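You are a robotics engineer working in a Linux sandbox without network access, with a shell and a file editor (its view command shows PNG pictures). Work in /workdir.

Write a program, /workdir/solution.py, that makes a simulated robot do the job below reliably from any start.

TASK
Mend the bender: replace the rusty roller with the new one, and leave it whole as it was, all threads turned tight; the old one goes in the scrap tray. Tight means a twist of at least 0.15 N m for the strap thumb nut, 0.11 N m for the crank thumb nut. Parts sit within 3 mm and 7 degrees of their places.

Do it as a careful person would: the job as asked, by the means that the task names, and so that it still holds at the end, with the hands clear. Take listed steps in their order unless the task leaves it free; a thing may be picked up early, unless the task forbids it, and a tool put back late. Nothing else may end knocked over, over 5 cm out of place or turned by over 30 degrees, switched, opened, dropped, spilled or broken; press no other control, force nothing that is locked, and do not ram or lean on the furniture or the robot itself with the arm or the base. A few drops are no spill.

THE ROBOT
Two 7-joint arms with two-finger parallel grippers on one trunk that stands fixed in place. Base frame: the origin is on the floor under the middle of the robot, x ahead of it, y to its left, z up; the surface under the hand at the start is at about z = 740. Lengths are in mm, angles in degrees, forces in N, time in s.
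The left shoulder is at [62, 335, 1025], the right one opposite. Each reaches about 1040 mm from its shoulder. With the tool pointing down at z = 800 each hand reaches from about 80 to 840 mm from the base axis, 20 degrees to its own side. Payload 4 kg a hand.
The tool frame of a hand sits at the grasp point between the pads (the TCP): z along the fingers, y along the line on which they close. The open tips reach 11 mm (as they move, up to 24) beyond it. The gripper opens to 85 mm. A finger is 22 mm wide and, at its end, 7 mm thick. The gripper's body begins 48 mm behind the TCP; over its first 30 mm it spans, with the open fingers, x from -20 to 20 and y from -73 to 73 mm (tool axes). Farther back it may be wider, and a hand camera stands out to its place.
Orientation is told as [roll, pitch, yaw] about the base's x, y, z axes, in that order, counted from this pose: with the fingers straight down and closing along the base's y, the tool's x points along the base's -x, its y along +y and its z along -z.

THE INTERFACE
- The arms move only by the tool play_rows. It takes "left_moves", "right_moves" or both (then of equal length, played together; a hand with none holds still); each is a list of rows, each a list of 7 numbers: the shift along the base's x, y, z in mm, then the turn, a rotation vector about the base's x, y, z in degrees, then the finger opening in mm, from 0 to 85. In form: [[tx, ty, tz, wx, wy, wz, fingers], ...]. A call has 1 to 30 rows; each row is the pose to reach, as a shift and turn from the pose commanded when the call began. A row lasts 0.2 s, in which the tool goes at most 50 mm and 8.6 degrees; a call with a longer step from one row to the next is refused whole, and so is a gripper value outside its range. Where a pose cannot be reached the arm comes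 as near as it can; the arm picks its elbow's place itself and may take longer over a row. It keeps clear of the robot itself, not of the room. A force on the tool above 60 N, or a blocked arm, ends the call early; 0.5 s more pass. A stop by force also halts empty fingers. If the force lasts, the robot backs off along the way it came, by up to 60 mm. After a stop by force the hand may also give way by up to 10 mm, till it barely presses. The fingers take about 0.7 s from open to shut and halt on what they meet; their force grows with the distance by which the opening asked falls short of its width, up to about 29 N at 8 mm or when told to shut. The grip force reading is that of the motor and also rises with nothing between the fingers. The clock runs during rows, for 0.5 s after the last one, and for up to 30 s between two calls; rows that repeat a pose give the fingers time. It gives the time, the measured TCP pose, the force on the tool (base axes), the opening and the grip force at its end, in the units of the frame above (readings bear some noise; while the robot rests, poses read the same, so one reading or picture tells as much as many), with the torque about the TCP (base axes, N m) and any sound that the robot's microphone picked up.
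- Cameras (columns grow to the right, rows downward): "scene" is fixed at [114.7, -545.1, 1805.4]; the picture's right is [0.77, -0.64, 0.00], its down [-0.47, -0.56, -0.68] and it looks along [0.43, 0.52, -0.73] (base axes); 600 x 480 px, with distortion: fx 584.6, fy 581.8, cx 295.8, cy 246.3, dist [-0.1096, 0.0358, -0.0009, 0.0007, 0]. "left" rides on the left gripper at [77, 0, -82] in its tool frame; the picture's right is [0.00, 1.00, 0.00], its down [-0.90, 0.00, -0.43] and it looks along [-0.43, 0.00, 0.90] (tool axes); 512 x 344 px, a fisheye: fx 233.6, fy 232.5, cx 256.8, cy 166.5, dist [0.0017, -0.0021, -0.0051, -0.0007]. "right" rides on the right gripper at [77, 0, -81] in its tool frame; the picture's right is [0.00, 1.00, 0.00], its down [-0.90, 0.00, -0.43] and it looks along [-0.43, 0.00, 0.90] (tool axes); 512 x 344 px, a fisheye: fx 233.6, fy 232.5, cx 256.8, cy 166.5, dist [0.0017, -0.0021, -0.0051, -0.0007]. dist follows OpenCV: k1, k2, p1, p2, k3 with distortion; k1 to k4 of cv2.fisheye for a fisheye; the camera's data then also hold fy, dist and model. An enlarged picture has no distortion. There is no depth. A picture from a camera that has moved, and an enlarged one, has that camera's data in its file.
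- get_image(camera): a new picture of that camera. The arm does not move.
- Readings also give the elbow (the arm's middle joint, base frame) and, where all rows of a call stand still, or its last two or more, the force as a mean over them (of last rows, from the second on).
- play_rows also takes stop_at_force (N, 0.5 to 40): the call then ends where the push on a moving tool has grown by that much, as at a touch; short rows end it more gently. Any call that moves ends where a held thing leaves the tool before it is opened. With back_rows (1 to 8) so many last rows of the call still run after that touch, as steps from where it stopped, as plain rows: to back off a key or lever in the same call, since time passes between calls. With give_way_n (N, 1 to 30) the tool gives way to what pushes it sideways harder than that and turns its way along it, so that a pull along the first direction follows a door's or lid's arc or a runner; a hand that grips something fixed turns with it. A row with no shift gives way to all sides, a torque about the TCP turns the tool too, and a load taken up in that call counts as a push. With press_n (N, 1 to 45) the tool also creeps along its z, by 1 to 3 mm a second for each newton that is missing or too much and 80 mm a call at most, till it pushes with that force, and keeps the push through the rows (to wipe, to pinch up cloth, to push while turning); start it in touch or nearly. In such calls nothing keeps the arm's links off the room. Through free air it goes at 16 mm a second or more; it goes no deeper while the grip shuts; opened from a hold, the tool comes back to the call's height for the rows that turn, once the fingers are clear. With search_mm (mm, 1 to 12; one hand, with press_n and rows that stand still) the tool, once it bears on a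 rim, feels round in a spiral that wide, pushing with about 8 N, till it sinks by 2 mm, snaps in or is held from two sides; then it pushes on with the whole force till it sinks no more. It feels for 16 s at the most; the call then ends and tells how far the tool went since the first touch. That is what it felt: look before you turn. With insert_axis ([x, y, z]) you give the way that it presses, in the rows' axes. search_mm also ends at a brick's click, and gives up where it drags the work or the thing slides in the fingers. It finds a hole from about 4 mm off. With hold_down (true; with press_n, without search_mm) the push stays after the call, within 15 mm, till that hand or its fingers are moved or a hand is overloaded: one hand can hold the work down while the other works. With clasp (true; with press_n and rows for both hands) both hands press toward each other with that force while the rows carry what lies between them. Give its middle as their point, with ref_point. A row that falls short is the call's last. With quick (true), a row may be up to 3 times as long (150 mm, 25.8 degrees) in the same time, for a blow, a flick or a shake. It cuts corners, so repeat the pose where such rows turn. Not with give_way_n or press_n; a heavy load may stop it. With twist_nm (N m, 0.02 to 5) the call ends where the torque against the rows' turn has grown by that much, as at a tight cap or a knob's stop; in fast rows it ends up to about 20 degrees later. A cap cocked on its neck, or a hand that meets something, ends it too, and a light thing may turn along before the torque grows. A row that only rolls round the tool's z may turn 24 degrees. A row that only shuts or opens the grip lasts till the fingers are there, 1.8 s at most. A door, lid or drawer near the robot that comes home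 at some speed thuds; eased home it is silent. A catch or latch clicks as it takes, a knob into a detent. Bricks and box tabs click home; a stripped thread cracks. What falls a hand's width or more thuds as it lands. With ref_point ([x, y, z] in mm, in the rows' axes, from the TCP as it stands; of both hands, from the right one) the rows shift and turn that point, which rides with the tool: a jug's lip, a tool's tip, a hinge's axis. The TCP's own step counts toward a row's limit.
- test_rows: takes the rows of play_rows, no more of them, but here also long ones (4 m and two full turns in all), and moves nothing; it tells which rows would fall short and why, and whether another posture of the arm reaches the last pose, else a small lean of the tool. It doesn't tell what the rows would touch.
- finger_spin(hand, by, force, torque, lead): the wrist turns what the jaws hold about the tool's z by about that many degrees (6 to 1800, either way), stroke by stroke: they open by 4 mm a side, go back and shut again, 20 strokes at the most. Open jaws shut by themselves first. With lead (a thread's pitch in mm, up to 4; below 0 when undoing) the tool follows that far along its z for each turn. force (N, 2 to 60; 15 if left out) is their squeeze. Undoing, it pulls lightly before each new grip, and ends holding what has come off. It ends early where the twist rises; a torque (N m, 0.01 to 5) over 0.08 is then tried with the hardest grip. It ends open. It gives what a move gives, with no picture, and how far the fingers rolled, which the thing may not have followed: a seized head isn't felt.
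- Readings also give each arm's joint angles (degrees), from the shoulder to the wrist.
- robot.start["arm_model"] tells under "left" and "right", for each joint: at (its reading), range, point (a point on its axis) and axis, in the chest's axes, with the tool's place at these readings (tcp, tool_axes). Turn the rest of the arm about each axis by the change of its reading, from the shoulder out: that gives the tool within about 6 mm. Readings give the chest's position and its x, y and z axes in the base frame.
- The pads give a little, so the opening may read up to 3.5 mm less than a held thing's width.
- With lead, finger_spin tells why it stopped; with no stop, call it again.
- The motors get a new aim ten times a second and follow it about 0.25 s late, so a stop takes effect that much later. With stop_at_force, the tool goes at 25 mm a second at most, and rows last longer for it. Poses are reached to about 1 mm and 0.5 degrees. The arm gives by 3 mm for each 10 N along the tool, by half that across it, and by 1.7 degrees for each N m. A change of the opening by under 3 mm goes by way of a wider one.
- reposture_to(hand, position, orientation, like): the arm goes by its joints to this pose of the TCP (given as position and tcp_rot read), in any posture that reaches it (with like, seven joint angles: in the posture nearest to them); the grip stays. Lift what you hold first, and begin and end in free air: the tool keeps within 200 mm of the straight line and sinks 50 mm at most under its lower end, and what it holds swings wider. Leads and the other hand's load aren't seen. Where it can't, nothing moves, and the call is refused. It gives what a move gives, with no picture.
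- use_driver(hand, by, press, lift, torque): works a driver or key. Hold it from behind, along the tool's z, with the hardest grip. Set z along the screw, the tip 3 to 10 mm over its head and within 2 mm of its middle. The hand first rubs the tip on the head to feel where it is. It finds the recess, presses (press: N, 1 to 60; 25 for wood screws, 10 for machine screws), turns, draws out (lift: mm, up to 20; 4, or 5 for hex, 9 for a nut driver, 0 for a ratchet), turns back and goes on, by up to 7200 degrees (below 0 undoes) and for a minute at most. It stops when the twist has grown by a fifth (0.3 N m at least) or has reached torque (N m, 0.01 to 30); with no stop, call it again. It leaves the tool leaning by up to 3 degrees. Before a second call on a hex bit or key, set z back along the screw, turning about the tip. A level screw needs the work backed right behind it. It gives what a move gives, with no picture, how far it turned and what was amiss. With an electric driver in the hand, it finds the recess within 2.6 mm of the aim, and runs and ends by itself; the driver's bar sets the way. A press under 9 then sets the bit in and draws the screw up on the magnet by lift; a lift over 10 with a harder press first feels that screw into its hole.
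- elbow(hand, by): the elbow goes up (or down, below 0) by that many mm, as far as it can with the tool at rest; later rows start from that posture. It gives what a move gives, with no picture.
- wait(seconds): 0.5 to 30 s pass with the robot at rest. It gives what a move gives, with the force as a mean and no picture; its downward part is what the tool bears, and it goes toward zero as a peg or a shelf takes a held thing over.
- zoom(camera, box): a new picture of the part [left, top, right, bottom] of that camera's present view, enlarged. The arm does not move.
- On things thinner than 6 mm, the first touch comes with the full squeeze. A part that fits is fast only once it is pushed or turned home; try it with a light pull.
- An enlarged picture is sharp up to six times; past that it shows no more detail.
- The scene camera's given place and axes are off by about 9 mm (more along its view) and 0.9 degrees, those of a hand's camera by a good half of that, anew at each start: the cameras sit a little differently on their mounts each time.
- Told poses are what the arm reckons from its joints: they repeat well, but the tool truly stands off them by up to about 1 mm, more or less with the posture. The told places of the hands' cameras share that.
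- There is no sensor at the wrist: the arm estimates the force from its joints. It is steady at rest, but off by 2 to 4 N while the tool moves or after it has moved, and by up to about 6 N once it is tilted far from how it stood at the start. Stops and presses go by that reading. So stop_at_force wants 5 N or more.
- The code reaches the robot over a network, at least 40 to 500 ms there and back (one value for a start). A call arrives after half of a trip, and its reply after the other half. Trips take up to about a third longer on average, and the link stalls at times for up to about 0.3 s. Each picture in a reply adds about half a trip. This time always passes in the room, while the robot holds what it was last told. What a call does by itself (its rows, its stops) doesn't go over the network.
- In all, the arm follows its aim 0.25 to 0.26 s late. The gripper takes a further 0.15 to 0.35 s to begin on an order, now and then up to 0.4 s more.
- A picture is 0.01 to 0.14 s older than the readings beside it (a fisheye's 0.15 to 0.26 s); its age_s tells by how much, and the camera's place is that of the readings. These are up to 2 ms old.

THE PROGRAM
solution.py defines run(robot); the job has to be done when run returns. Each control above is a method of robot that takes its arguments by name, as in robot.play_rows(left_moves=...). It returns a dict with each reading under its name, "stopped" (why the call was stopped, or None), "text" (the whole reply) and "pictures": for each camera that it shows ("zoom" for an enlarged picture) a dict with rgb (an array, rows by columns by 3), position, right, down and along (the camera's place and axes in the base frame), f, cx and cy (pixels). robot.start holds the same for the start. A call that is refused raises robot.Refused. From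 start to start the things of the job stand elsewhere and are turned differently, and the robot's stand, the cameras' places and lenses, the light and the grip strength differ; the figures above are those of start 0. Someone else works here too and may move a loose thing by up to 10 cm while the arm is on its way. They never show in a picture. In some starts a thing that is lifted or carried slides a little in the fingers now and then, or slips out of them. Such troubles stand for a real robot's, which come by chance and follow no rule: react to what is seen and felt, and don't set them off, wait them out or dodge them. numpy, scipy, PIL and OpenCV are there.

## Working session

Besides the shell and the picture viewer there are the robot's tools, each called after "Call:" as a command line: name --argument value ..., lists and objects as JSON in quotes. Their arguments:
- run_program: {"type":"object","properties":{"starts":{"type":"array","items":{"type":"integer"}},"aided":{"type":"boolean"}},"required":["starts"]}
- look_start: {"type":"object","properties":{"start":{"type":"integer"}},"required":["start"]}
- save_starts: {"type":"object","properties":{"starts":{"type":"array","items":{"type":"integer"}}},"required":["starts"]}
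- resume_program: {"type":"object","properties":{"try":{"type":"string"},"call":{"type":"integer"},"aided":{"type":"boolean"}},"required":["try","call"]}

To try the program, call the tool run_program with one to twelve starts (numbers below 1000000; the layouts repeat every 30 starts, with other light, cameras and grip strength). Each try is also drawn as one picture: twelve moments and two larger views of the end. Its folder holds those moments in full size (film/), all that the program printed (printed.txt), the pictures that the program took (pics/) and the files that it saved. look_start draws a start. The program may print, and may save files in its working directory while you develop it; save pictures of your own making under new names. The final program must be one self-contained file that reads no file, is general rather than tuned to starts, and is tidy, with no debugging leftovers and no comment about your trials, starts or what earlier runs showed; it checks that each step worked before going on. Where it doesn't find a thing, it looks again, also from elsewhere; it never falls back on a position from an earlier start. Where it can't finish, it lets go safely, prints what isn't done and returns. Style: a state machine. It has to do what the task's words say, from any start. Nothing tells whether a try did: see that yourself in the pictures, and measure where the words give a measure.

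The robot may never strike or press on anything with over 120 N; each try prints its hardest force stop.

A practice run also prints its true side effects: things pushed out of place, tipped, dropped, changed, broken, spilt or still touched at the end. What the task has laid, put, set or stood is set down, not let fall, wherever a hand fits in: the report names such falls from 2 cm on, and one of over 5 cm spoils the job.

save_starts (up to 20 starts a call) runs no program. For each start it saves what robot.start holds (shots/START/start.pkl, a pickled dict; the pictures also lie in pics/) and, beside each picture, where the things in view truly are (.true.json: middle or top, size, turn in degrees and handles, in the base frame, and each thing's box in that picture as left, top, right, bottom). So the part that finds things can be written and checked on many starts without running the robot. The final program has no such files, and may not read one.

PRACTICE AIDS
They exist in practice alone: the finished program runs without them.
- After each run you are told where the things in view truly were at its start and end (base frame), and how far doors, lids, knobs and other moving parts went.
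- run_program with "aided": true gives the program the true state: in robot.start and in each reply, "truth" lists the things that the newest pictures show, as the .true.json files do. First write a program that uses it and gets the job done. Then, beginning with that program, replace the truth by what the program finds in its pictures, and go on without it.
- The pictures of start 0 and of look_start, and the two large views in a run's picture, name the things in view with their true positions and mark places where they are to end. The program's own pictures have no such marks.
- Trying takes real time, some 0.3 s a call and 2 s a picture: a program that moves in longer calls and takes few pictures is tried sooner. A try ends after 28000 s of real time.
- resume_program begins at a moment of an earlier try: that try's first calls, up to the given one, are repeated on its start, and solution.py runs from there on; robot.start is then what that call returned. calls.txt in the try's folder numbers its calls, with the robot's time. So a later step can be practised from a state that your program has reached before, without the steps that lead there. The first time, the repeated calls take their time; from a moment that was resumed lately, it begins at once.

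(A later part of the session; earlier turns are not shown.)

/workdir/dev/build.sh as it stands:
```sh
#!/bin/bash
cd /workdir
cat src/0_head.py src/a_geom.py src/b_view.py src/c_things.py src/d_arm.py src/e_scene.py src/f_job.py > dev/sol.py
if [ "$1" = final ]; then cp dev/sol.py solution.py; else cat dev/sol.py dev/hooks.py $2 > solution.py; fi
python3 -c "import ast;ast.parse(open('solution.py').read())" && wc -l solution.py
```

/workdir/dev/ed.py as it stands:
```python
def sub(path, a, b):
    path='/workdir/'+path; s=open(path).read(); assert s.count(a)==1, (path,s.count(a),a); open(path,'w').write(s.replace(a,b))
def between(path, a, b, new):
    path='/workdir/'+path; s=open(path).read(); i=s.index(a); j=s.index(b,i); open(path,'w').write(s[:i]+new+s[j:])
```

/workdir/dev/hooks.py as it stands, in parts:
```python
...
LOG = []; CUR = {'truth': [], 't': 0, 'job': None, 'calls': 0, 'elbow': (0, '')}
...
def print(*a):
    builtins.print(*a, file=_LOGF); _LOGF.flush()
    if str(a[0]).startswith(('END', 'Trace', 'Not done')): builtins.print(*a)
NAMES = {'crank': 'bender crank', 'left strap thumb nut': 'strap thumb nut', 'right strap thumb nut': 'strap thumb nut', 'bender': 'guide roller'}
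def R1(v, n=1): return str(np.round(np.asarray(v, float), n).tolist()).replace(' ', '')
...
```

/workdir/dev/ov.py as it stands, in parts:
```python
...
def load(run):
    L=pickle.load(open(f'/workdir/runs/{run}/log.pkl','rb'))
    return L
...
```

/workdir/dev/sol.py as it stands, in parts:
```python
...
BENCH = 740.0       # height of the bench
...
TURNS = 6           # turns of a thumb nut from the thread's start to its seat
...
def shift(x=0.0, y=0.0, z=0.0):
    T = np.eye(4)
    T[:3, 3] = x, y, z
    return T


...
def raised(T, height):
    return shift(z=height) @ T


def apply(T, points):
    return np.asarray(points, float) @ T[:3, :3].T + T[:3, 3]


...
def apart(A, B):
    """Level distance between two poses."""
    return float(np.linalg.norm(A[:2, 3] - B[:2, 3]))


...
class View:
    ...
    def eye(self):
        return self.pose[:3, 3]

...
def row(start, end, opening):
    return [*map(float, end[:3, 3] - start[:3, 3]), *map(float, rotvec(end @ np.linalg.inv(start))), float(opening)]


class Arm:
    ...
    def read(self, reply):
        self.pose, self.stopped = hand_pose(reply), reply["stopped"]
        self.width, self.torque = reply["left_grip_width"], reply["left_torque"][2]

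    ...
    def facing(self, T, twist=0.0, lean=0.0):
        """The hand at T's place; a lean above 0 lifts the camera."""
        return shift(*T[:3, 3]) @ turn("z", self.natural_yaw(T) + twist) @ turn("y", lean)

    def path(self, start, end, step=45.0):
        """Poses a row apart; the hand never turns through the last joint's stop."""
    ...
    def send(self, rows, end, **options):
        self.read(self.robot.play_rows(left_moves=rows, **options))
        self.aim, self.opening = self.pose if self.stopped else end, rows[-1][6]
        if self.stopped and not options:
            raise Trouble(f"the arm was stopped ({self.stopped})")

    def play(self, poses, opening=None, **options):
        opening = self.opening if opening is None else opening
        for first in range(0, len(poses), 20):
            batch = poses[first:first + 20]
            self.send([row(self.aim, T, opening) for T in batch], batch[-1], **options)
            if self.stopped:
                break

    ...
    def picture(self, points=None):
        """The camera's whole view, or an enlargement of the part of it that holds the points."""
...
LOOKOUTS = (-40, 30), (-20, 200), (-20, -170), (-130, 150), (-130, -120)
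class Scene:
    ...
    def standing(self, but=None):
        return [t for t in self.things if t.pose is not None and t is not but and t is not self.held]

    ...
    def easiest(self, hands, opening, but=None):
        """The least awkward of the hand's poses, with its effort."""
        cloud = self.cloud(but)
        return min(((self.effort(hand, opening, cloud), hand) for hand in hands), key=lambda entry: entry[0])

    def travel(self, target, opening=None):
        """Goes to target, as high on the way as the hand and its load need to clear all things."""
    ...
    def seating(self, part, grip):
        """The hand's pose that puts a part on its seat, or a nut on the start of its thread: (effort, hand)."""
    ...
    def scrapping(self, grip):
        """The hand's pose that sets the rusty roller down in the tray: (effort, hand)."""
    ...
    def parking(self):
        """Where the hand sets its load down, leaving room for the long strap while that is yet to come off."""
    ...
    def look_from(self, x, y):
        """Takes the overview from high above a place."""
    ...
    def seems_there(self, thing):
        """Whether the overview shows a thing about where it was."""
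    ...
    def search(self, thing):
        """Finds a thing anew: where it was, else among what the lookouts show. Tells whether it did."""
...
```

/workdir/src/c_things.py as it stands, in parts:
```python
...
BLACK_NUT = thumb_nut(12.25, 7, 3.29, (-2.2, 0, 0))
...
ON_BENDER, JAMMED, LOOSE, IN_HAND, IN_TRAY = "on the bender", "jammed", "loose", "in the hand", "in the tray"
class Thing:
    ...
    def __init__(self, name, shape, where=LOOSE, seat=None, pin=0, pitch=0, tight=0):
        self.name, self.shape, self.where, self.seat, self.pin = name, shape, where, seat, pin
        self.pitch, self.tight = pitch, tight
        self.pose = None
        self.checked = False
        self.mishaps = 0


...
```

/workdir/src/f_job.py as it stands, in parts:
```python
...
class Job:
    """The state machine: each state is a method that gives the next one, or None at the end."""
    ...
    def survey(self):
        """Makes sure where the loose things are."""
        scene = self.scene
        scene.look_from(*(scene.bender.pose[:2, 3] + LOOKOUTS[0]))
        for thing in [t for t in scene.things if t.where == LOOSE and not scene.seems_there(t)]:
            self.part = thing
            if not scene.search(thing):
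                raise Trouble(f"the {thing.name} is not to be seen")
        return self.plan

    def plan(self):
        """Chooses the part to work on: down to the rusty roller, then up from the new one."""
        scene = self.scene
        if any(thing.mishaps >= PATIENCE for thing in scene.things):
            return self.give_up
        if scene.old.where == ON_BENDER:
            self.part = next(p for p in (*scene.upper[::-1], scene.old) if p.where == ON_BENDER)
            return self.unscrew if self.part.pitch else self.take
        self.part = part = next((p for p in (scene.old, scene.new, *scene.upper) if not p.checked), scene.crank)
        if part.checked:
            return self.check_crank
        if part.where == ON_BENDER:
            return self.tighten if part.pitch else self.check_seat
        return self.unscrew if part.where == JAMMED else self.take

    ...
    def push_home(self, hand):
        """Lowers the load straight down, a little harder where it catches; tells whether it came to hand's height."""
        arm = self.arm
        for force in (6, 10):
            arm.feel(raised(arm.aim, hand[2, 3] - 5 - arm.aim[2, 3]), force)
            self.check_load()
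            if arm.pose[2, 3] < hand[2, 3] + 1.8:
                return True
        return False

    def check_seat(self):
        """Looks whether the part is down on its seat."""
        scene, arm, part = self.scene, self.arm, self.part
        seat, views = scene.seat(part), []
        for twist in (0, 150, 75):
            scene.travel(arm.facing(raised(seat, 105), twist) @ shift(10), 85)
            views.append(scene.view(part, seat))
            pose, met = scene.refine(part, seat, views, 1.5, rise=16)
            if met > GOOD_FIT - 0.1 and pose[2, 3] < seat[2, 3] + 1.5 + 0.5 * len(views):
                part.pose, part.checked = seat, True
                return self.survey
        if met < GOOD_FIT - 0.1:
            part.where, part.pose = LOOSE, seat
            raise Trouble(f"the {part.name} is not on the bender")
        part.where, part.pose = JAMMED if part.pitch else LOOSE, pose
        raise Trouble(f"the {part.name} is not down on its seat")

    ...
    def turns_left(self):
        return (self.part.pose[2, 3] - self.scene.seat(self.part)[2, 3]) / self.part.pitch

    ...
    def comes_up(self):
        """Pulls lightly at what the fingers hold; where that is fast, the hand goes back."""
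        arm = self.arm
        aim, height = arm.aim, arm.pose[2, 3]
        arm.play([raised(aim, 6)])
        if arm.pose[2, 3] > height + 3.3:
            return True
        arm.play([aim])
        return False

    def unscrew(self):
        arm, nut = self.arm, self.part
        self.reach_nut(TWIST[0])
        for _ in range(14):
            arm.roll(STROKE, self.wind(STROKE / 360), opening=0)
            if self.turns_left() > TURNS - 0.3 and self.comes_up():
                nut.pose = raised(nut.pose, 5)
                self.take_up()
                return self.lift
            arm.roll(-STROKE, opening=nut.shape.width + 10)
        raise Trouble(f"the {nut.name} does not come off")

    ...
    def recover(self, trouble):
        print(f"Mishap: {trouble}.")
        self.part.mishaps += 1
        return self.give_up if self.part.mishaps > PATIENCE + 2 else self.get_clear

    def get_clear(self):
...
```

View /workdir/dev/a.png

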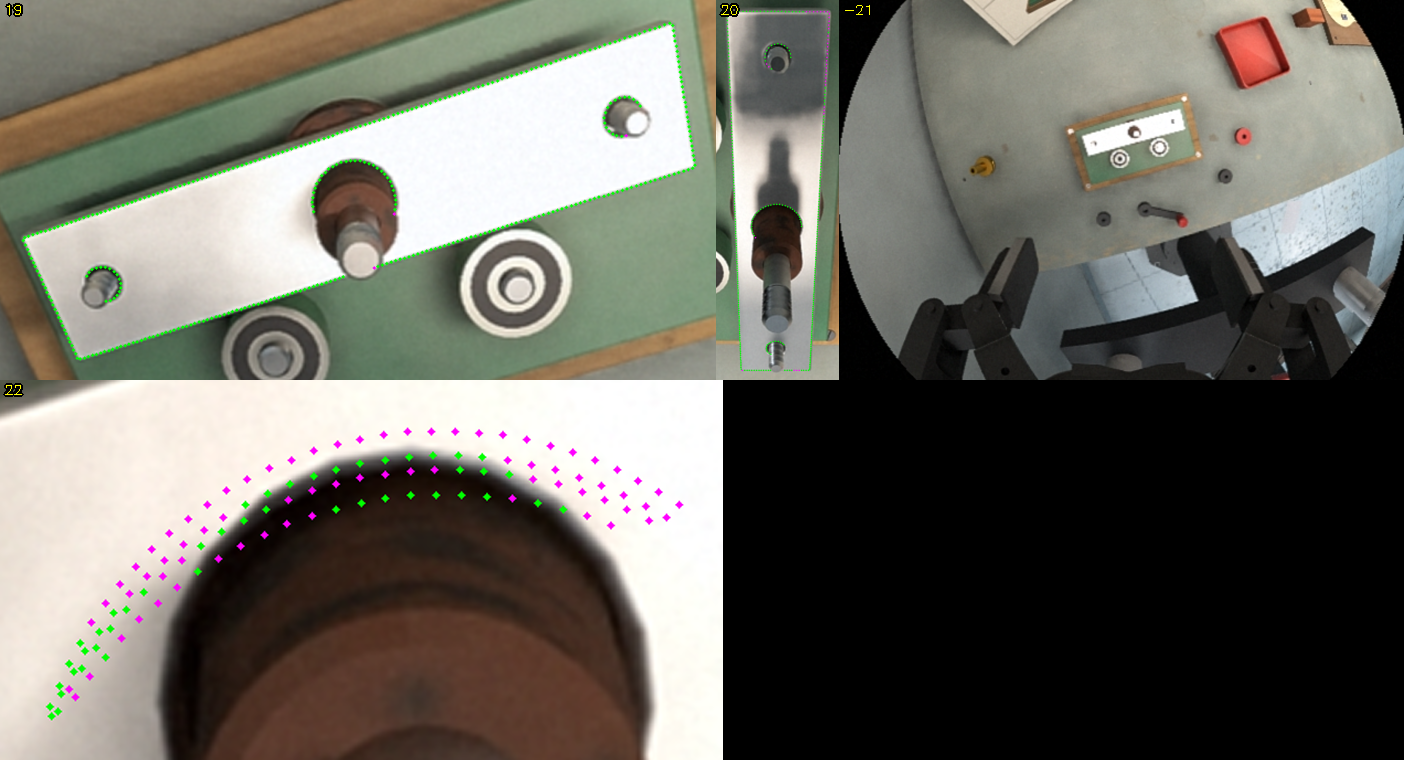

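```bash
cd /workdir; python3 - <<'EOF'
exec(open('dev/ed.py').read())
between('src/f_job.py','''        aim, height = arm.aim, arm.pose[2, 3]''','''    def unscrew''','''        aim, height = arm.aim, arm.pose[2, 3]
        for pull, rise in ((6, 1.0), (12, 5.0)):
            arm.play([raised(aim, pull)])
            if arm.pose[2, 3] < height + rise:
                arm.play([aim])
                return False
        return True

''')
sub('src/f_job.py','''            if self.turns_left() > TURNS - 0.3 and self.comes_up():
                nut.pose = raised(nut.pose, 5)
''','''            height = arm.pose[2, 3]
            if self.turns_left() > TURNS - 0.3 and self.comes_up():
                nut.pose = raised(nut.pose, arm.pose[2, 3] - height)
''')
sub('src/f_job.py','hand[2, 3] + 1.8:','hand[2, 3] + (1.8 if self.part.pitch else 4):')
sub('src/f_job.py','part.where, part.pose = JAMMED if part.pitch else LOOSE, pose','part.where, part.pose = JAMMED, pose')
sub('src/f_job.py','return self.unscrew if part.where == JAMMED else self.take','return self.unscrew if part.where == JAMMED and part.pitch else self.take')
sub('src/f_job.py','if t.where == LOOSE and not scene.seems_there(t)]','if t.where == LOOSE and (t.doubted or not scene.seems_there(t))]')
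sub('src/f_job.py','''        self.part.mishaps += 1
        return self.give_up''','''        self.part.mishaps += 1
        self.part.doubted = True
        return self.give_up''')
sub('src/f_job.py','''            self.part = thing
            if not scene.search(thing):''','''            self.part, thing.doubted = thing, False
            if not scene.search(thing):''')
sub('src/c_things.py','        self.checked = False\n','        self.checked = self.doubted = False\n')
EOF
cat > dev/x2.py <<'EOF'
RNG = None
def drop(s):
    global RNG
    scene, arm, part = s.scene, s.arm, s.part
    if RNG is None: RNG = np.random.default_rng(int(abs(s.robot.start['left_position'][0] * 10)))
    if part is scene.old: hand = scene.scrapping(scene.grip)[1]
    elif part is scene.new: hand = raised(scene.seating(part, scene.grip)[1], 80)
    else: hand = scene.parking()[1]
    got = []; go = arm.go; arm.go = lambda *c, **k: got.extend(c)
    scene.travel(raised(hand, 30)); del arm.go
    step = RNG.choice([45, 22]); poses = [arm.aim]
    for c in got[:-1]:
        if not np.allclose(c, poses[-1], atol=1e-3): poses += arm.path(poses[-1], c, step)
    poses = poses[1:] + poses[-1:] * 2; poses = poses[:30]
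    d = np.array([apart(p, scene.bender.pose) for p in poses]); want = RNG.uniform(5, 130)
    k = max(0, int(np.argmin(np.abs(d - want))) - 2); w = arm.width + 9
    arm.send([row(arm.aim, T, 0 if i < k else w) for i, T in enumerate(poses)], poses[-1])
    scene.held = None; part.where, part.pose, part.checked = IN_TRAY, None, True
    scene.look_from(*(scene.bender.pose[:2, 3] + LOOKOUTS[0])); first = len(LOG) - 1
    known = [apply(t.pose, (0, 0, 7)) for t in scene.standing() if t.shape is part.shape] + CUR.setdefault('gone', [])
    ts = [t for t in CUR['truth'] if t['name'] == NAMES.get(part.name, part.name) and all(np.linalg.norm(q - t['centre']) > 4 for q in known)]
    if ts:
        t = ts[0]; c = np.array(t['centre'])
        if part.shape is BLACK_NUT: CUR['gone'].append(c)
        print(f"DROP {part.name[:12]:12s} step {step} at {want:.0f} h {(poses[k] @ scene.grip)[2, 3] - BENCH:.0f} -> {R1(c - scene.bender.pose[:3, 3], 0)} tilt {t['tilt']} #{first}")
        LOG[first]['drop'] = (part.name, t)
        mid = shift(*(c + RNG.normal(0, 4, 3)))
        for tw in ((0, 30, -30), (150, 180, 120)):
            effort, hand = scene.easiest([arm.facing(mid, twist, lean) @ shift(37, 0, 138) for twist in tw for lean in (0, 12, 25, -12)], 85)
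            if effort < math.inf:
                scene.travel(hand); r = np.linalg.norm(np.ptp(part.shape.points, axis=0)) / 2 + 15
                arm.picture(mid[:3, 3] + np.vstack([np.eye(3), -np.eye(3)]) * r); LOG[-1]['mid'] = mid[:3, 3]
    else: print('DROP', part.name, 'not seen')
    return None if part is scene.new else s.survey
Job.park = Job.scrap = Job.put_on = drop
EOF
dev/build.sh dev dev/x2.py; python3 - <<'EOF'
import pickle,numpy as np
import glob
s=pickle.load(open(glob.glob('/workdir/shots/*/start.pkl')[0],'rb')); m=s['arm_model']['left']
for k in m: print(k, np.round(m[k],1).tolist())
EOF
```

```text
1486 solution.py
at [-13.6, 16.0, -26.2, 90.7, 7.2, 75.0, 166.5]
range [[-175.0, 175.0], [-126.0, 126.0], [-175.0, 175.0], [2.0, 145.0], [-175.0, 175.0], [-117.0, 117.0], [-175.0, 175.0]]
point [[60.0, 330.0, -128.4], [58.7, 335.2, 0.0], [113.6, 355.1, 202.2], [168.7, 362.5, 405.2], [363.1, 309.2, 352.1], [462.6, 285.0, 324.6], [462.4, 284.8, 157.2]]
axis [[0.0, 0.0, -1.0], [-0.2, 1.0, 0.0], [0.3, 0.1, 1.0], [0.2, 1.0, -0.1], [0.9, -0.2, -0.3], [0.2, 1.0, -0.0], [-0.0, -0.0, -1.0]]Traceback (most recent call last):
  File "<stdin>", line 4, in <module>
    return _wrapfunc(a, 'round', decimals=decimals, out=out)
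    return _wrapit(obj, method, *args, **kwds)
    result = getattr(arr, method)(*args, **kwds)
numpy._core._exceptions._UFuncOutputCastingError: Cannot cast ufunc 'multiply' output from dtype('float64') to dtype('bool') with casting rule 'same_kind'
```

Call:
run_program --starts '[1,4,5,7,8,10,12,14,16,17,19,20]' --aided true

```text
start 1: the program ran to its end; ended at 570 s after 247 calls; force stops 0; side effects: fb nut1 on the floor; picture: runs/018_start1/film.png
truly, at the start (base frame, mm): guide roller middle [514.0, 140.0, 780.0], turned -90.0 degrees; guide roller middle [514.0, 80.0, 780.0], turned -90.0 degrees; new roller middle [417.0, 27.0, 766.0], turned 1.0 degrees; top strap middle [546.0, 110.0, 798.0], turned -90.0 degrees; bender crank middle [516.0, 110.0, 843.0], turned 180.0 degrees; strap thumb nut middle [546.0, 168.0, 809.0], turned -90.0 degrees; strap thumb nut middle [546.0, 52.0, 809.0], turned -90.0 degrees; crank thumb nut middle [546.0, 110.0, 846.0], turned -90.0 degrees; rusty roller middle [546.0, 110.0, 798.0], turned -90.0 degrees; tray top [598.0, -91.0, 744.0], turned -71.0 degrees; scrap tray middle [598.0, -91.0, 755.0], turned -71.0 degrees; ukulele neck block middle [688.0, -290.0, 766.0], turned -90.0 degrees
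truly, at the end (base frame, mm): guide roller middle [514.0, 140.0, 780.0], turned -90.0 degrees; guide roller middle [514.0, 80.0, 780.0], turned -90.0 degrees; new roller middle [438.0, 66.0, 757.0], turned -106.0 degrees; top strap middle [495.0, 275.0, 744.0], turned -154.0 degrees; bender crank middle [430.0, 172.0, 751.0], turned -45.0 degrees; strap thumb nut middle [461.0, 31.0, 747.0], turned -67.0 degrees; strap thumb nut middle [361.0, 248.0, 12.0], turned 21.0 degrees; crank thumb nut middle [495.0, -81.0, 747.0], turned 121.0 degrees; rusty roller middle [546.0, 110.0, 798.0], turned -68.0 degrees; tray top [598.0, -91.0, 744.0], turned -71.0 degrees; scrap tray middle [598.0, -91.0, 755.0], turned -71.0 degrees; ukulele neck block middle [688.0, -290.0, 766.0], turned -90.0 degrees
END t 569.4 calls 247 mishaps 1 elbow (427.9, 'c108') cpu 17

start 4: the program ran to its end; ended at 535 s after 245 calls; force stops 0; side effects: none; picture: runs/018_start4/film.png
truly, at the start (base frame, mm): guide roller middle [514.0, 190.0, 780.0], turned -90.0 degrees; guide roller middle [514.0, 130.0, 780.0], turned -90.0 degrees; new roller middle [621.0, 337.0, 766.0], turned -89.0 degrees; top strap middle [546.0, 160.0, 798.0], turned -90.0 degrees; bender crank middle [516.0, 160.0, 843.0], turned 180.0 degrees; strap thumb nut middle [546.0, 218.0, 809.0], turned -90.0 degrees; strap thumb nut middle [546.0, 102.0, 809.0], turned -90.0 degrees; crank thumb nut middle [546.0, 160.0, 846.0], turned -90.0 degrees; rusty roller middle [546.0, 160.0, 798.0], turned -90.0 degrees; tray top [606.0, -75.0, 744.0], turned -74.0 degrees; scrap tray middle [606.0, -75.0, 755.0], turned -74.0 degrees
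truly, at the end (base frame, mm): guide roller middle [513.0, 190.0, 780.0], turned -90.0 degrees; guide roller middle [513.0, 130.0, 780.0], turned -90.0 degrees; new roller middle [621.0, 337.0, 766.0], turned -89.0 degrees; top strap middle [546.0, 160.0, 798.0], turned -90.0 degrees; bender crank middle [410.0, 147.0, 751.0], turned -22.0 degrees; strap thumb nut middle [521.0, 154.0, 784.0], turned -77.0 degrees; strap thumb nut middle [511.0, -49.0, 747.0], turned -98.0 degrees; crank thumb nut middle [491.0, -46.0, 754.0], turned -87.0 degrees; rusty roller middle [546.0, 160.0, 798.0], turned -90.0 degrees; tray top [607.0, -76.0, 744.0], turned -74.0 degrees; scrap tray middle [607.0, -76.0, 755.0], turned -74.0 degrees; leaflet middle [848.0, 141.0, 873.0], turned -92.0 degrees
Not done: rusty roller, new roller.
END t 535.4 calls 245 mishaps 7 elbow (465.9, 'c106') cpu 15

start 5: the program ran to its end; ended at 590 s after 245 calls; force stops 0; side effects: fb worn was dropped, not set down; picture: runs/018_start5/film.png
truly, at the start (base frame, mm): guide roller middle [463.0, 140.0, 780.0], turned -90.0 degrees; guide roller middle [463.0, 80.0, 780.0], turned -90.0 degrees; new roller middle [570.0, 209.0, 766.0], turned -7.0 degrees; top strap middle [496.0, 110.0, 798.0], turned -90.0 degrees; bender crank middle [466.0, 110.0, 843.0], turned 180.0 degrees; strap thumb nut middle [496.0, 168.0, 809.0], turned -90.0 degrees; strap thumb nut middle [496.0, 52.0, 809.0], turned -90.0 degrees; crank thumb nut middle [496.0, 110.0, 846.0], turned -90.0 degrees; rusty roller middle [496.0, 110.0, 798.0], turned -90.0 degrees; tray top [623.0, -56.0, 744.0], turned -115.0 degrees; scrap tray middle [623.0, -56.0, 755.0], turned -115.0 degrees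; ukulele neck block middle [638.0, -290.0, 766.0], turned -90.0 degrees
truly, at the end (base frame, mm): guide roller middle [463.0, 140.0, 780.0], turned -90.0 degrees; guide roller middle [463.0, 80.0, 780.0], turned -90.0 degrees; new roller middle [568.0, 181.0, 766.0], turned -64.0 degrees; top strap middle [585.0, 41.0, 755.0], turned -106.0 degrees; bender crank middle [405.0, 7.0, 751.0], turned -65.0 degrees; strap thumb nut middle [472.0, -226.0, 747.0], turned 2.0 degrees; strap thumb nut middle [496.0, -70.0, 747.0], turned 48.0 degrees; crank thumb nut middle [486.0, -121.0, 747.0], turned 174.0 degrees; rusty roller middle [588.0, 40.0, 754.0], turned -103.0 degrees; tray top [628.0, -60.0, 744.0], turned -115.0 degrees; scrap tray middle [628.0, -60.0, 755.0], turned -115.0 degrees; leaflet middle [847.0, 74.0, 873.0], turned -82.0 degrees; ukulele neck block middle [638.0, -290.0, 766.0], turned -90.0 degrees
END t 589.9 calls 245 mishaps 0 elbow (439.9, 'c106') cpu 18

start 7: the program ran to its end; ended at 577 s after 252 calls; force stops 0; side effects: fb worn was dropped, not set down; picture: runs/018_start7/film.png
truly, at the start (base frame, mm): guide roller middle [564.0, 190.0, 780.0], turned -90.0 degrees; guide roller middle [564.0, 130.0, 780.0], turned -90.0 degrees; new roller middle [618.0, 424.0, 766.0], turned 56.0 degrees; top strap middle [596.0, 160.0, 798.0], turned -90.0 degrees; bender crank middle [566.0, 160.0, 843.0], turned 180.0 degrees; strap thumb nut middle [596.0, 218.0, 809.0], turned -90.0 degrees; strap thumb nut middle [596.0, 102.0, 809.0], turned -90.0 degrees; crank thumb nut middle [596.0, 160.0, 846.0], turned -90.0 degrees; rusty roller middle [596.0, 160.0, 798.0], turned -90.0 degrees; tray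 top [680.0, -84.0, 744.0], turned -80.0 degrees; scrap tray middle [680.0, -84.0, 755.0], turned -80.0 degrees
truly, at the end (base frame, mm): guide roller middle [563.0, 190.0, 780.0], turned -90.0 degrees; guide roller middle [564.0, 130.0, 780.0], turned -90.0 degrees; new roller middle [639.0, 299.0, 766.0], turned 16.0 degrees; top strap middle [482.0, 323.0, 744.0], turned -133.0 degrees; bender crank middle [477.0, 99.0, 751.0], turned -14.0 degrees; strap thumb nut middle [465.0, 187.0, 747.0], turned -25.0 degrees; strap thumb nut middle [607.0, 7.0, 750.0], turned -16.0 degrees; crank thumb nut middle [526.0, -24.0, 747.0], turned 84.0 degrees; rusty roller middle [743.0, 64.0, 754.0], turned 139.0 degrees; tray top [680.0, -84.0, 744.0], turned -80.0 degrees; leaflet middle [965.0, 146.0, 873.0], turned -69.0 degrees; scrap tray middle [680.0, -84.0, 755.0], turned -80.0 degrees
END t 576.6 calls 252 mishaps 1 elbow (449.1, 'c112') cpu 17

start 8: the program ran to its end; ended at 557 s after 233 calls; force stops 0; side effects: fb worn was dropped, not set down; picture: runs/018_start8/film.png
truly, at the start (base frame, mm): guide roller middle [613.0, 240.0, 780.0], turned -90.0 degrees; guide roller middle [613.0, 180.0, 780.0], turned -90.0 degrees; new roller middle [593.0, 495.0, 766.0], turned -70.0 degrees; top strap middle [646.0, 210.0, 798.0], turned -90.0 degrees; bender crank middle [616.0, 210.0, 843.0], turned 180.0 degrees; strap thumb nut middle [646.0, 268.0, 809.0], turned -90.0 degrees; strap thumb nut middle [646.0, 152.0, 809.0], turned -90.0 degrees; crank thumb nut middle [646.0, 210.0, 846.0], turned -90.0 degrees; rusty roller middle [646.0, 210.0, 798.0], turned -90.0 degrees; tray top [691.0, 28.0, 744.0], turned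 -53.0 degrees
truly, at the end (base frame, mm): guide roller middle [613.0, 240.0, 780.0], turned -90.0 degrees; guide roller middle [614.0, 180.0, 780.0], turned -88.0 degrees; new roller middle [631.0, 292.0, 798.0], turned -117.0 degrees; top strap middle [627.0, 357.0, 744.0], turned -174.0 degrees; bender crank middle [515.0, 153.0, 759.0], turned -21.0 degrees; strap thumb nut middle [579.0, 43.0, 750.0], turned 164.0 degrees; strap thumb nut middle [598.0, 146.0, 779.0], turned -67.0 degrees; crank thumb nut middle [601.0, 29.0, 747.0], turned 1.0 degrees; rusty roller middle [738.0, 165.0, 754.0], turned 99.0 degrees; tray top [692.0, 28.0, 744.0], turned -52.0 degrees; scrap tray middle [692.0, 28.0, 755.0], turned -52.0 degrees; leaflet middle [962.0, 162.0, 873.0], turned -82.0 degrees
END t 556.7 calls 233 mishaps 0 elbow (459.0, 'c106') cpu 17

start 10: the program ran to its end; ended at 516 s after 228 calls; force stops 0; side effects: fb crank on the floor; fb worn was dropped, not set down; picture: runs/018_start10/film.png
truly, at the start (base frame, mm): guide roller middle [463.0, 240.0, 780.0], turned -90.0 degrees; guide roller middle [463.0, 180.0, 780.0], turned -90.0 degrees; new roller middle [378.0, 136.0, 766.0], turned -51.0 degrees; top strap middle [496.0, 210.0, 798.0], turned -90.0 degrees; bender crank middle [466.0, 210.0, 843.0], turned 180.0 degrees; strap thumb nut middle [496.0, 268.0, 809.0], turned -90.0 degrees; strap thumb nut middle [496.0, 152.0, 809.0], turned -90.0 degrees; crank thumb nut middle [496.0, 210.0, 846.0], turned -90.0 degrees; rusty roller middle [496.0, 210.0, 798.0], turned -90.0 degrees; tray top [551.0, -20.0, 744.0], turned -98.0 degrees; scrap tray middle [551.0, -20.0, 755.0], turned -98.0 degrees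; ukulele neck block middle [638.0, -190.0, 766.0], turned -90.0 degrees; leaflet middle [698.0, 310.0, 873.0], turned -88.0 degrees
truly, at the end (base frame, mm): guide roller middle [464.0, 240.0, 780.0], turned -91.0 degrees; guide roller middle [464.0, 180.0, 780.0], turned -91.0 degrees; new roller middle [359.0, 177.0, 754.0], turned -119.0 degrees; top strap middle [461.0, 323.0, 767.0], turned -93.0 degrees; bender crank middle [361.0, 40.0, 11.0], turned 49.0 degrees; strap thumb nut middle [385.0, 233.0, 747.0], turned -160.0 degrees; strap thumb nut middle [293.0, 130.0, 747.0], turned -25.0 degrees; crank thumb nut middle [414.0, 0.0, 754.0], turned -55.0 degrees; rusty roller middle [587.0, 171.0, 754.0], turned 166.0 degrees; tray top [551.0, -20.0, 744.0], turned -98.0 degrees; scrap tray middle [551.0, -20.0, 755.0], turned -98.0 degrees; leaflet middle [700.0, 310.0, 873.0], turned -87.0 degrees; ukulele neck block middle [638.0, -190.0, 766.0], turned -90.0 degrees
END t 516.2 calls 228 mishaps 0 elbow (511.0, 'c107') cpu 16

start 12: the program ran to its end; ended at 229 s after 114 calls; force stops 0; side effects: none; picture: runs/018_start12/film.png
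truly, at the start (base frame, mm): guide roller middle [513.0, 190.0, 780.0], turned -90.0 degrees; guide roller middle [513.0, 130.0, 780.0], turned -90.0 degrees; new roller middle [418.0, 244.0, 766.0], turned -50.0 degrees; top strap middle [546.0, 160.0, 798.0], turned -90.0 degrees; bender crank middle [516.0, 160.0, 843.0], turned 180.0 degrees; strap thumb nut middle [546.0, 218.0, 809.0], turned -90.0 degrees; strap thumb nut middle [546.0, 102.0, 809.0], turned -90.0 degrees; crank thumb nut middle [546.0, 160.0, 846.0], turned -90.0 degrees; rusty roller middle [546.0, 160.0, 798.0], turned -90.0 degrees; tray top [606.0, -93.0, 744.0], turned -60.0 degrees; scrap tray middle [606.0, -93.0, 755.0], turned -60.0 degrees
truly, at the end (base frame, mm): guide roller middle [513.0, 190.0, 780.0], turned -90.0 degrees; guide roller middle [513.0, 130.0, 780.0], turned -90.0 degrees; new roller middle [418.0, 244.0, 766.0], turned -50.0 degrees; top strap middle [546.0, 160.0, 798.0], turned -90.0 degrees; bender crank middle [516.0, 159.0, 843.0], turned -177.0 degrees; strap thumb nut middle [546.0, 218.0, 809.0], turned -90.0 degrees; strap thumb nut middle [546.0, 102.0, 809.0], turned -90.0 degrees; crank thumb nut middle [546.0, 160.0, 853.0], turned -17.0 degrees; rusty roller middle [546.0, 160.0, 798.0], turned -90.0 degrees; tray top [606.0, -93.0, 744.0], turned -60.0 degrees; scrap tray middle [606.0, -93.0, 755.0], turned -60.0 degrees; leaflet middle [868.0, 130.0, 873.0], turned -97.0 degrees
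Not done: rusty roller, new roller, top strap, right strap thumb nut, left strap thumb nut, crank.
END t 229.3 calls 114 mishaps 7 elbow (426.9, 'c46') cpu 11

start 14: the program ran to its end; ended at 713 s after 319 calls; force stops 0; side effects: none; picture: runs/018_start14/film.png
truly, at the start (base frame, mm): guide roller middle [513.0, 240.0, 780.0], turned -90.0 degrees; guide roller middle [513.0, 180.0, 780.0], turned -90.0 degrees; new roller middle [591.0, 377.0, 766.0], turned 31.0 degrees; top strap middle [546.0, 210.0, 798.0], turned -90.0 degrees; bender crank middle [516.0, 210.0, 843.0], turned 180.0 degrees; strap thumb nut middle [546.0, 268.0, 809.0], turned -90.0 degrees; strap thumb nut middle [546.0, 152.0, 809.0], turned -90.0 degrees; crank thumb nut middle [546.0, 210.0, 846.0], turned -90.0 degrees; rusty roller middle [546.0, 210.0, 798.0], turned -90.0 degrees; tray top [693.0, 131.0, 744.0], turned -93.0 degrees
truly, at the end (base frame, mm): guide roller middle [514.0, 240.0, 780.0], turned -89.0 degrees; guide roller middle [514.0, 180.0, 780.0], turned -90.0 degrees; new roller middle [591.0, 377.0, 766.0], turned 31.0 degrees; top strap middle [546.0, 211.0, 798.0], turned -90.0 degrees; bender crank middle [457.0, 189.0, 765.0], turned -5.0 degrees; strap thumb nut middle [440.0, 143.0, 747.0], turned -124.0 degrees; strap thumb nut middle [385.0, 271.0, 752.0], turned -153.0 degrees; crank thumb nut middle [670.0, 323.0, 747.0], turned 125.0 degrees; rusty roller middle [546.0, 210.0, 798.0], turned -89.0 degrees; tray top [693.0, 131.0, 744.0], turned -93.0 degrees; scrap tray middle [693.0, 131.0, 755.0], turned -93.0 degrees; leaflet middle [901.0, 229.0, 873.0], turned -94.0 degrees
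Not done: rusty roller, new roller.
END t 713.0 calls 319 mishaps 12 elbow (494.3, 'c105') cpu 18

start 16: the program ran to its end; ended at 572 s after 234 calls; force stops 0; side effects: fb worn was dropped, not set down; picture: runs/018_start16/film.png
truly, at the start (base frame, mm): guide roller middle [514.0, 140.0, 780.0], turned -90.0 degrees; guide roller middle [514.0, 80.0, 780.0], turned -90.0 degrees; new roller middle [588.0, 284.0, 766.0], turned 79.0 degrees; top strap middle [546.0, 110.0, 798.0], turned -90.0 degrees; bender crank middle [516.0, 110.0, 843.0], turned 180.0 degrees; strap thumb nut middle [546.0, 168.0, 809.0], turned -90.0 degrees; strap thumb nut middle [546.0, 52.0, 809.0], turned -90.0 degrees; crank thumb nut middle [546.0, 110.0, 846.0], turned -90.0 degrees; rusty roller middle [546.0, 110.0, 798.0], turned -90.0 degrees; tray top [615.0, -52.0, 744.0], turned -68.0 degrees; scrap tray middle [615.0, -52.0, 755.0], turned -68.0 degrees
truly, at the end (base frame, mm): guide roller middle [514.0, 140.0, 780.0], turned -90.0 degrees; guide roller middle [514.0, 80.0, 780.0], turned -90.0 degrees; new roller middle [532.0, 258.0, 754.0], turned 27.0 degrees; top strap middle [455.0, 123.0, 744.0], turned -90.0 degrees; bender crank middle [382.0, 34.0, 759.0], turned 178.0 degrees; strap thumb nut middle [414.0, 142.0, 752.0], turned -77.0 degrees; strap thumb nut middle [425.0, 102.0, 747.0], turned 65.0 degrees; crank thumb nut middle [511.0, -97.0, 747.0], turned 90.0 degrees; rusty roller middle [664.0, 77.0, 754.0], turned -152.0 degrees; tray top [615.0, -52.0, 744.0], turned -68.0 degrees; scrap tray middle [615.0, -52.0, 755.0], turned -68.0 degrees; leaflet middle [854.0, 128.0, 873.0], turned -87.0 degrees
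END t 571.6 calls 234 mishaps 0 elbow (429.1, 'c110') cpu 17

start 17: the program ran to its end; ended at 600 s after 228 calls; force stops 0; side effects: fb worn was dropped, not set down; picture: runs/018_start17/film.png
truly, at the start (base frame, mm): guide roller middle [514.0, 140.0, 780.0], turned -90.0 degrees; guide roller middle [514.0, 80.0, 780.0], turned -90.0 degrees; new roller middle [512.0, -38.0, 766.0], turned 123.0 degrees; top strap middle [546.0, 110.0, 798.0], turned -90.0 degrees; bender crank middle [516.0, 110.0, 843.0], turned 180.0 degrees; strap thumb nut middle [546.0, 168.0, 809.0], turned -90.0 degrees; strap thumb nut middle [546.0, 52.0, 809.0], turned -90.0 degrees; crank thumb nut middle [546.0, 110.0, 846.0], turned -90.0 degrees; rusty roller middle [546.0, 110.0, 798.0], turned -90.0 degrees; tray top [652.0, 22.0, 744.0], turned -93.0 degrees; scrap tray middle [652.0, 22.0, 755.0], turned -93.0 degrees; ukulele neck block middle [688.0, -290.0, 766.0], turned -90.0 degrees
truly, at the end (base frame, mm): guide roller middle [514.0, 140.0, 780.0], turned -90.0 degrees; guide roller middle [514.0, 80.0, 780.0], turned -90.0 degrees; new roller middle [523.0, -8.0, 766.0], turned 96.0 degrees; top strap middle [381.0, 191.0, 744.0], turned -130.0 degrees; bender crank middle [185.0, 74.0, 65.0], turned -115.0 degrees; strap thumb nut middle [491.0, 155.0, 779.0], turned -94.0 degrees; strap thumb nut middle [454.0, 117.0, 747.0], turned -148.0 degrees; crank thumb nut middle [377.0, 95.0, 747.0], turned 10.0 degrees; rusty roller middle [642.0, 49.0, 770.0], turned -57.0 degrees; tray top [653.0, 25.0, 744.0], turned -95.0 degrees; scrap tray middle [653.0, 25.0, 755.0], turned -95.0 degrees; ukulele neck block middle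 [688.0, -290.0, 766.0], turned -90.0 degrees; bridge plate middle [768.0, -290.0, 751.0], turned -90.0 degrees; bridge plate rest middle [768.0, -290.0, 744.0], turned -90.0 degrees; leaflet middle [885.0, 163.0, 873.0], turned -107.0 degrees; ukulele end block middle [848.0, -290.0, 769.0], turned -90.0 degrees
END t 599.7 calls 228 mishaps 0 elbow (424.9, 'c107') cpu 16

start 19: the program ran to its end; ended at 575 s after 259 calls; force stops 0; side effects: none; picture: runs/018_start19/film.png
truly, at the start (base frame, mm): guide roller middle [464.0, 190.0, 780.0], turned -90.0 degrees; guide roller middle [464.0, 130.0, 780.0], turned -90.0 degrees; new roller middle [494.0, 6.0, 766.0], turned -59.0 degrees; top strap middle [496.0, 160.0, 798.0], turned -90.0 degrees; bender crank middle [466.0, 160.0, 843.0], turned 180.0 degrees; strap thumb nut middle [496.0, 218.0, 809.0], turned -90.0 degrees; strap thumb nut middle [496.0, 102.0, 809.0], turned -90.0 degrees; crank thumb nut middle [496.0, 160.0, 846.0], turned -90.0 degrees; rusty roller middle [496.0, 160.0, 798.0], turned -90.0 degrees; tray top [609.0, -42.0, 744.0], turned -78.0 degrees; scrap tray middle [609.0, -42.0, 755.0], turned -78.0 degrees; ukulele neck block middle [638.0, -240.0, 766.0], turned -90.0 degrees; bridge plate middle [718.0, -240.0, 751.0], turned -90.0 degrees; bridge plate rest middle [718.0, -240.0, 744.0], turned -90.0 degrees
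truly, at the end (base frame, mm): guide roller middle [464.0, 190.0, 780.0], turned -90.0 degrees; guide roller middle [464.0, 130.0, 780.0], turned -90.0 degrees; new roller middle [495.0, 6.0, 766.0], turned -53.0 degrees; top strap middle [495.0, 160.0, 798.0], turned -90.0 degrees; bender crank middle [324.0, 182.0, 751.0], turned -13.0 degrees; strap thumb nut middle [320.0, 38.0, 747.0], turned -133.0 degrees; strap thumb nut middle [537.0, 32.0, 747.0], turned -139.0 degrees; crank thumb nut middle [464.0, 28.0, 747.0], turned -13.0 degrees; rusty roller middle [496.0, 160.0, 798.0], turned -96.0 degrees; tray top [609.0, -42.0, 744.0], turned -78.0 degrees; scrap tray middle [609.0, -42.0, 755.0], turned -78.0 degrees; ukulele neck block middle [638.0, -240.0, 766.0], turned -90.0 degrees; bridge plate middle [718.0, -240.0, 751.0], turned -90.0 degrees; bridge plate rest middle [718.0, -240.0, 744.0], turned -90.0 degrees; ukulele end block middle [798.0, -240.0, 769.0], turned -90.0 degrees; leaflet middle [854.0, 162.0, 873.0], turned -105.0 degrees
END t 575.1 calls 259 mishaps 2 elbow (475.1, 'c106') cpu 18

start 20: the program ran to its end; ended at 572 s after 233 calls; force stops 0; side effects: none; picture: runs/018_start20/film.png
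truly, at the start (base frame, mm): guide roller middle [514.0, 140.0, 780.0], turned -90.0 degrees; guide roller middle [514.0, 80.0, 780.0], turned -90.0 degrees; new roller middle [469.0, 262.0, 766.0], turned 99.0 degrees; top strap middle [546.0, 110.0, 798.0], turned -90.0 degrees; bender crank middle [516.0, 110.0, 843.0], turned 180.0 degrees; strap thumb nut middle [546.0, 168.0, 809.0], turned -90.0 degrees; strap thumb nut middle [546.0, 52.0, 809.0], turned -90.0 degrees; crank thumb nut middle [546.0, 110.0, 846.0], turned -90.0 degrees; rusty roller middle [546.0, 110.0, 798.0], turned -90.0 degrees; tray top [613.0, -97.0, 744.0], turned -89.0 degrees; scrap tray middle [613.0, -97.0, 755.0], turned -89.0 degrees; ukulele neck block middle [688.0, -290.0, 766.0], turned -90.0 degrees
truly, at the end (base frame, mm): guide roller middle [514.0, 140.0, 780.0], turned -90.0 degrees; guide roller middle [513.0, 80.0, 780.0], turned -92.0 degrees; new roller middle [474.0, 268.0, 754.0], turned -1.0 degrees; top strap middle [528.0, 67.0, 786.0], turned -157.0 degrees; bender crank middle [389.0, 61.0, 751.0], turned -121.0 degrees; strap thumb nut middle [662.0, 71.0, 747.0], turned -145.0 degrees; strap thumb nut middle [433.0, 123.0, 747.0], turned -168.0 degrees; crank thumb nut middle [543.0, -66.0, 747.0], turned -16.0 degrees; rusty roller middle [546.0, 110.0, 798.0], turned -101.0 degrees; tray top [613.0, -97.0, 744.0], turned -90.0 degrees; scrap tray middle [613.0, -97.0, 755.0], turned -90.0 degrees
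END t 571.8 calls 233 mishaps 0 elbow (430.1, 'c108') cpu 17
```

```bash
cd /workdir; for s in 1 4 5 7 8 10 12 14 16 17 19 20; do grep -h DROP runs/018_start$s/log.txt | sed "s/^DROP/$s/"; done | sed 's/ strap t[hu]*//; s/ thumb//; s/ roller//; s/step //' | tr -s ' ' | sort -k2,2 -s; for s in 1 7 12 14 19; do echo == $s; grep -h 'Mishap' runs/018_start$s/log.txt | uniq -c | cut -c1-130; done; grep -h pull runs/018*/log.txt | awk '{printf "%s/%s/%s ",substr($2,1,1),$4,$5}'
```

```text
1 crank 45 at 113 h 123 -> [-51.0,-191.0,7.0] tilt 180 #10
1 crank 45 at 10 h 124 -> [-116.0,62.0,11.0] tilt 88 #16
4 crank 45 at 96 h 122 -> [-29.0,-82.0,39.0] tilt 0 #10
4 crank 22 at 7 h 124 -> [-135.0,-13.0,11.0] tilt 88 #16
5 crank 45 at 112 h 122 -> [-10.0,-231.0,7.0] tilt 180 #10
5 crank 22 at 122 h 125 -> [-91.0,-103.0,11.0] tilt 88 #17
7 crank 22 at 99 h 120 -> [-71.0,-183.0,7.0] tilt 0 #10
7 crank 45 at 28 h 124 -> [-120.0,-60.0,11.0] tilt 88 #16
8 crank 22 at 103 h 123 -> [-48.0,-164.0,7.0] tilt 0 #10
8 crank 45 at 28 h 125 -> [-131.0,-58.0,19.0] tilt 3 #16
10 crank 22 at 78 h 122 -> [-82.0,-210.0,14.0] tilt 90 #10
10 crank 45 at 7 h 124 -> [-135.0,-170.0,-729.0] tilt 88 #16
12 crank 22 at 8 h 123 -> [-0.0,-0.0,113.0] tilt 0 #10
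14 crank 45 at 125 h 123 -> [124.0,114.0,7.0] tilt 180 #10
14 crank 45 at 99 h 124 -> [-30.0,1.0,102.0] tilt 4 #16
16 crank 22 at 125 h 123 -> [-35.0,-207.0,7.0] tilt 180 #10
16 crank 22 at 118 h 125 -> [-164.0,-76.0,19.0] tilt 3 #16
17 crank 45 at 23 h 135 -> [-169.0,-15.0,7.0] tilt 180 #10
17 crank 22 at 89 h 124 -> [-361.0,-36.0,-675.0] tilt 3 #16
19 crank 22 at 91 h 123 -> [-21.0,-132.0,15.0] tilt 134 #10
19 crank 45 at 83 h 124 -> [-172.0,22.0,11.0] tilt 88 #17
20 crank 22 at 62 h 123 -> [-3.0,-176.0,7.0] tilt 0 #10
20 crank 22 at 129 h 124 -> [-157.0,-49.0,11.0] tilt 88 #16
1 left 45 at 72 h 122 -> [-86.0,-68.0,7.0] tilt 0 #20
4 left 22 at 18 h 123 -> [-24.0,-6.0,44.0] tilt 90 #20
5 left 45 at 93 h 123 -> [-24.0,-336.0,7.0] tilt 0 #22
7 left 45 at 34 h 84 -> [-132.0,28.0,7.0] tilt 0 #20
8 left 22 at 88 h 123 -> [-67.0,-168.0,10.0] tilt 50 #20
10 left 45 at 119 h 87 -> [-111.0,23.0,7.0] tilt 0 #18
14 left 45 at 72 h 87 -> [-102.0,-61.0,7.0] tilt 0 #20
16 left 45 at 31 h 123 -> [-86.0,28.0,10.0] tilt 50 #20
17 left 45 at 75 h 86 -> [-58.0,46.0,39.0] tilt 0 #18
19 left 22 at 57 h 123 -> [-176.0,-122.0,7.0] tilt 0 #22
20 left 45 at 9 h 87 -> [0.0,58.0,75.0] tilt 0 #20
1 new 22 at 55 h 91 -> [-108.0,-44.0,17.0] tilt 90 #44
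5 new 22 at 68 h 85 -> [72.0,71.0,26.0] tilt 0 #48
7 new 22 at 128 h 88 -> [42.0,140.0,26.0] tilt 0 #48
8 new 22 at 48 h 119 -> [-15.0,81.0,58.0] tilt 0 #42
10 new 22 at 51 h 91 -> [-137.0,-33.0,14.0] tilt 105 #40
16 new 22 at 55 h 96 -> [-14.0,148.0,14.0] tilt 105 #42
17 new 45 at 34 h 81 -> [-23.0,-118.0,26.0] tilt 0 #40
19 new 45 at 94 h 60 -> [-1.0,-154.0,26.0] tilt 0 #51
20 new 45 at 21 h 93 -> [-72.0,158.0,14.0] tilt 105 #42
1 right strap 45 at 37 h 87 -> [-185.0,138.0,-728.0] tilt 90 #24
4 right strap 45 at 72 h 86 -> [-34.0,-209.0,7.0] tilt 0 #24
5 right strap 45 at 89 h 87 -> [-0.0,-180.0,7.0] tilt 0 #27
7 right strap 45 at 76 h 84 -> [10.0,-152.0,10.0] tilt 50 #24
8 right strap 45 at 21 h 87 -> [-48.0,-65.0,39.0] tilt 180 #24
10 right strap 22 at 50 h 87 -> [0.0,-58.0,75.0] tilt 0 #22
14 right strap 45 at 20 h 88 -> [-161.0,62.0,12.0] tilt 90 #24
16 right strap 45 at 64 h 85 -> [0.0,-58.0,75.0] tilt 0 #24
17 right strap 22 at 101 h 86 -> [-92.0,7.0,7.0] tilt 0 #22
19 right strap 45 at 16 h 87 -> [0.0,-58.0,75.0] tilt 0 #26
20 right strap 22 at 119 h 87 -> [-113.0,13.0,7.0] tilt 0 #24
1 rusty 45 at 87 h 120 -> [0.0,-0.0,58.0] tilt 0 #38
5 rusty 22 at 114 h 120 -> [92.0,-70.0,14.0] tilt 105 #41
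7 rusty 22 at 65 h 126 -> [146.0,-95.0,14.0] tilt 105 #36
8 rusty 22 at 87 h 120 -> [92.0,-46.0,14.0] tilt 105 #36
10 rusty 45 at 110 h 120 -> [91.0,-39.0,14.0] tilt 105 #34
16 rusty 22 at 127 h 120 -> [118.0,-33.0,14.0] tilt 105 #36
17 rusty 22 at 122 h 121 -> [96.0,-61.0,30.0] tilt 0 #34
19 rusty 45 at 66 h 120 -> [3.0,-10.0,128.0] tilt 25 #45
20 rusty 22 at 46 h 120 -> [0.0,-0.0,58.0] tilt 0 #36
1 top strap 22 at 127 h 125 -> [-51.0,165.0,4.0] tilt 0 #32
4 top strap 45 at 29 h 119 -> [1.0,-0.0,58.0] tilt 0 #30
5 top strap 45 at 27 h 125 -> [-0.0,-1.0,58.0] tilt 0 #34
7 top strap 22 at 51 h 119 -> [-115.0,164.0,4.0] tilt 0 #30
8 top strap 45 at 97 h 125 -> [-19.0,146.0,4.0] tilt 180 #30
10 top strap 45 at 86 h 125 -> [-35.0,113.0,27.0] tilt 19 #28
14 top strap 45 at 11 h 119 -> [0.0,2.0,58.0] tilt 0 #45
16 top strap 45 at 107 h 119 -> [-91.0,13.0,4.0] tilt 0 #30
17 top strap 22 at 68 h 125 -> [-165.0,81.0,4.0] tilt 0 #28
19 top strap 22 at 22 h 125 -> [0.0,0.0,58.0] tilt 0 #32
20 top strap 45 at 55 h 125 -> [-19.0,-45.0,45.0] tilt 43 #30
== 1
      1 Mishap: the top strap slipped out of the fingers.
== 7
      1 Mishap: the new roller is not where it was.
== 12
      7 Mishap: the crank is not where it was.
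== 14
      5 Mishap: the fingers met something above the top strap.
      7 Mishap: the rusty roller is not where it was.
== 19
      2 Mishap: the rusty roller is not where it was.
T/5.9/-0.6 T/5.2/-1.4 T/6.0/-0.6 T/6.1/-0.1 T/5.4/0.0 T/5.4/-0.9 T/6.3/1.2 T/5.7/-3.9 T/6.2/-2.8 T/6.3/-2.6 T/5.9/1.0 T/5.1/0.1 T/5.2/0.6 T/6.2/-1.6 T/5.4/0.6 T/5.3/0.8 T/6.2/-2.7 T/5.3/-0.9 T/5.5/0.9 T/6.1/0.6 T/6.2/3.0 T/5.9/0.1 T/4.7/1.9 T/5.1/1.0 T/5.6/0.7 T/5.1/0.8 T/6.3/-0.3 T/5.5/0.2 T/2.7/-1.1 T/1.9/-1.3 T/2.6/-3.6 T/6.0/0.1 T/6.3/-1.2 T/5.4/-0.4 
```

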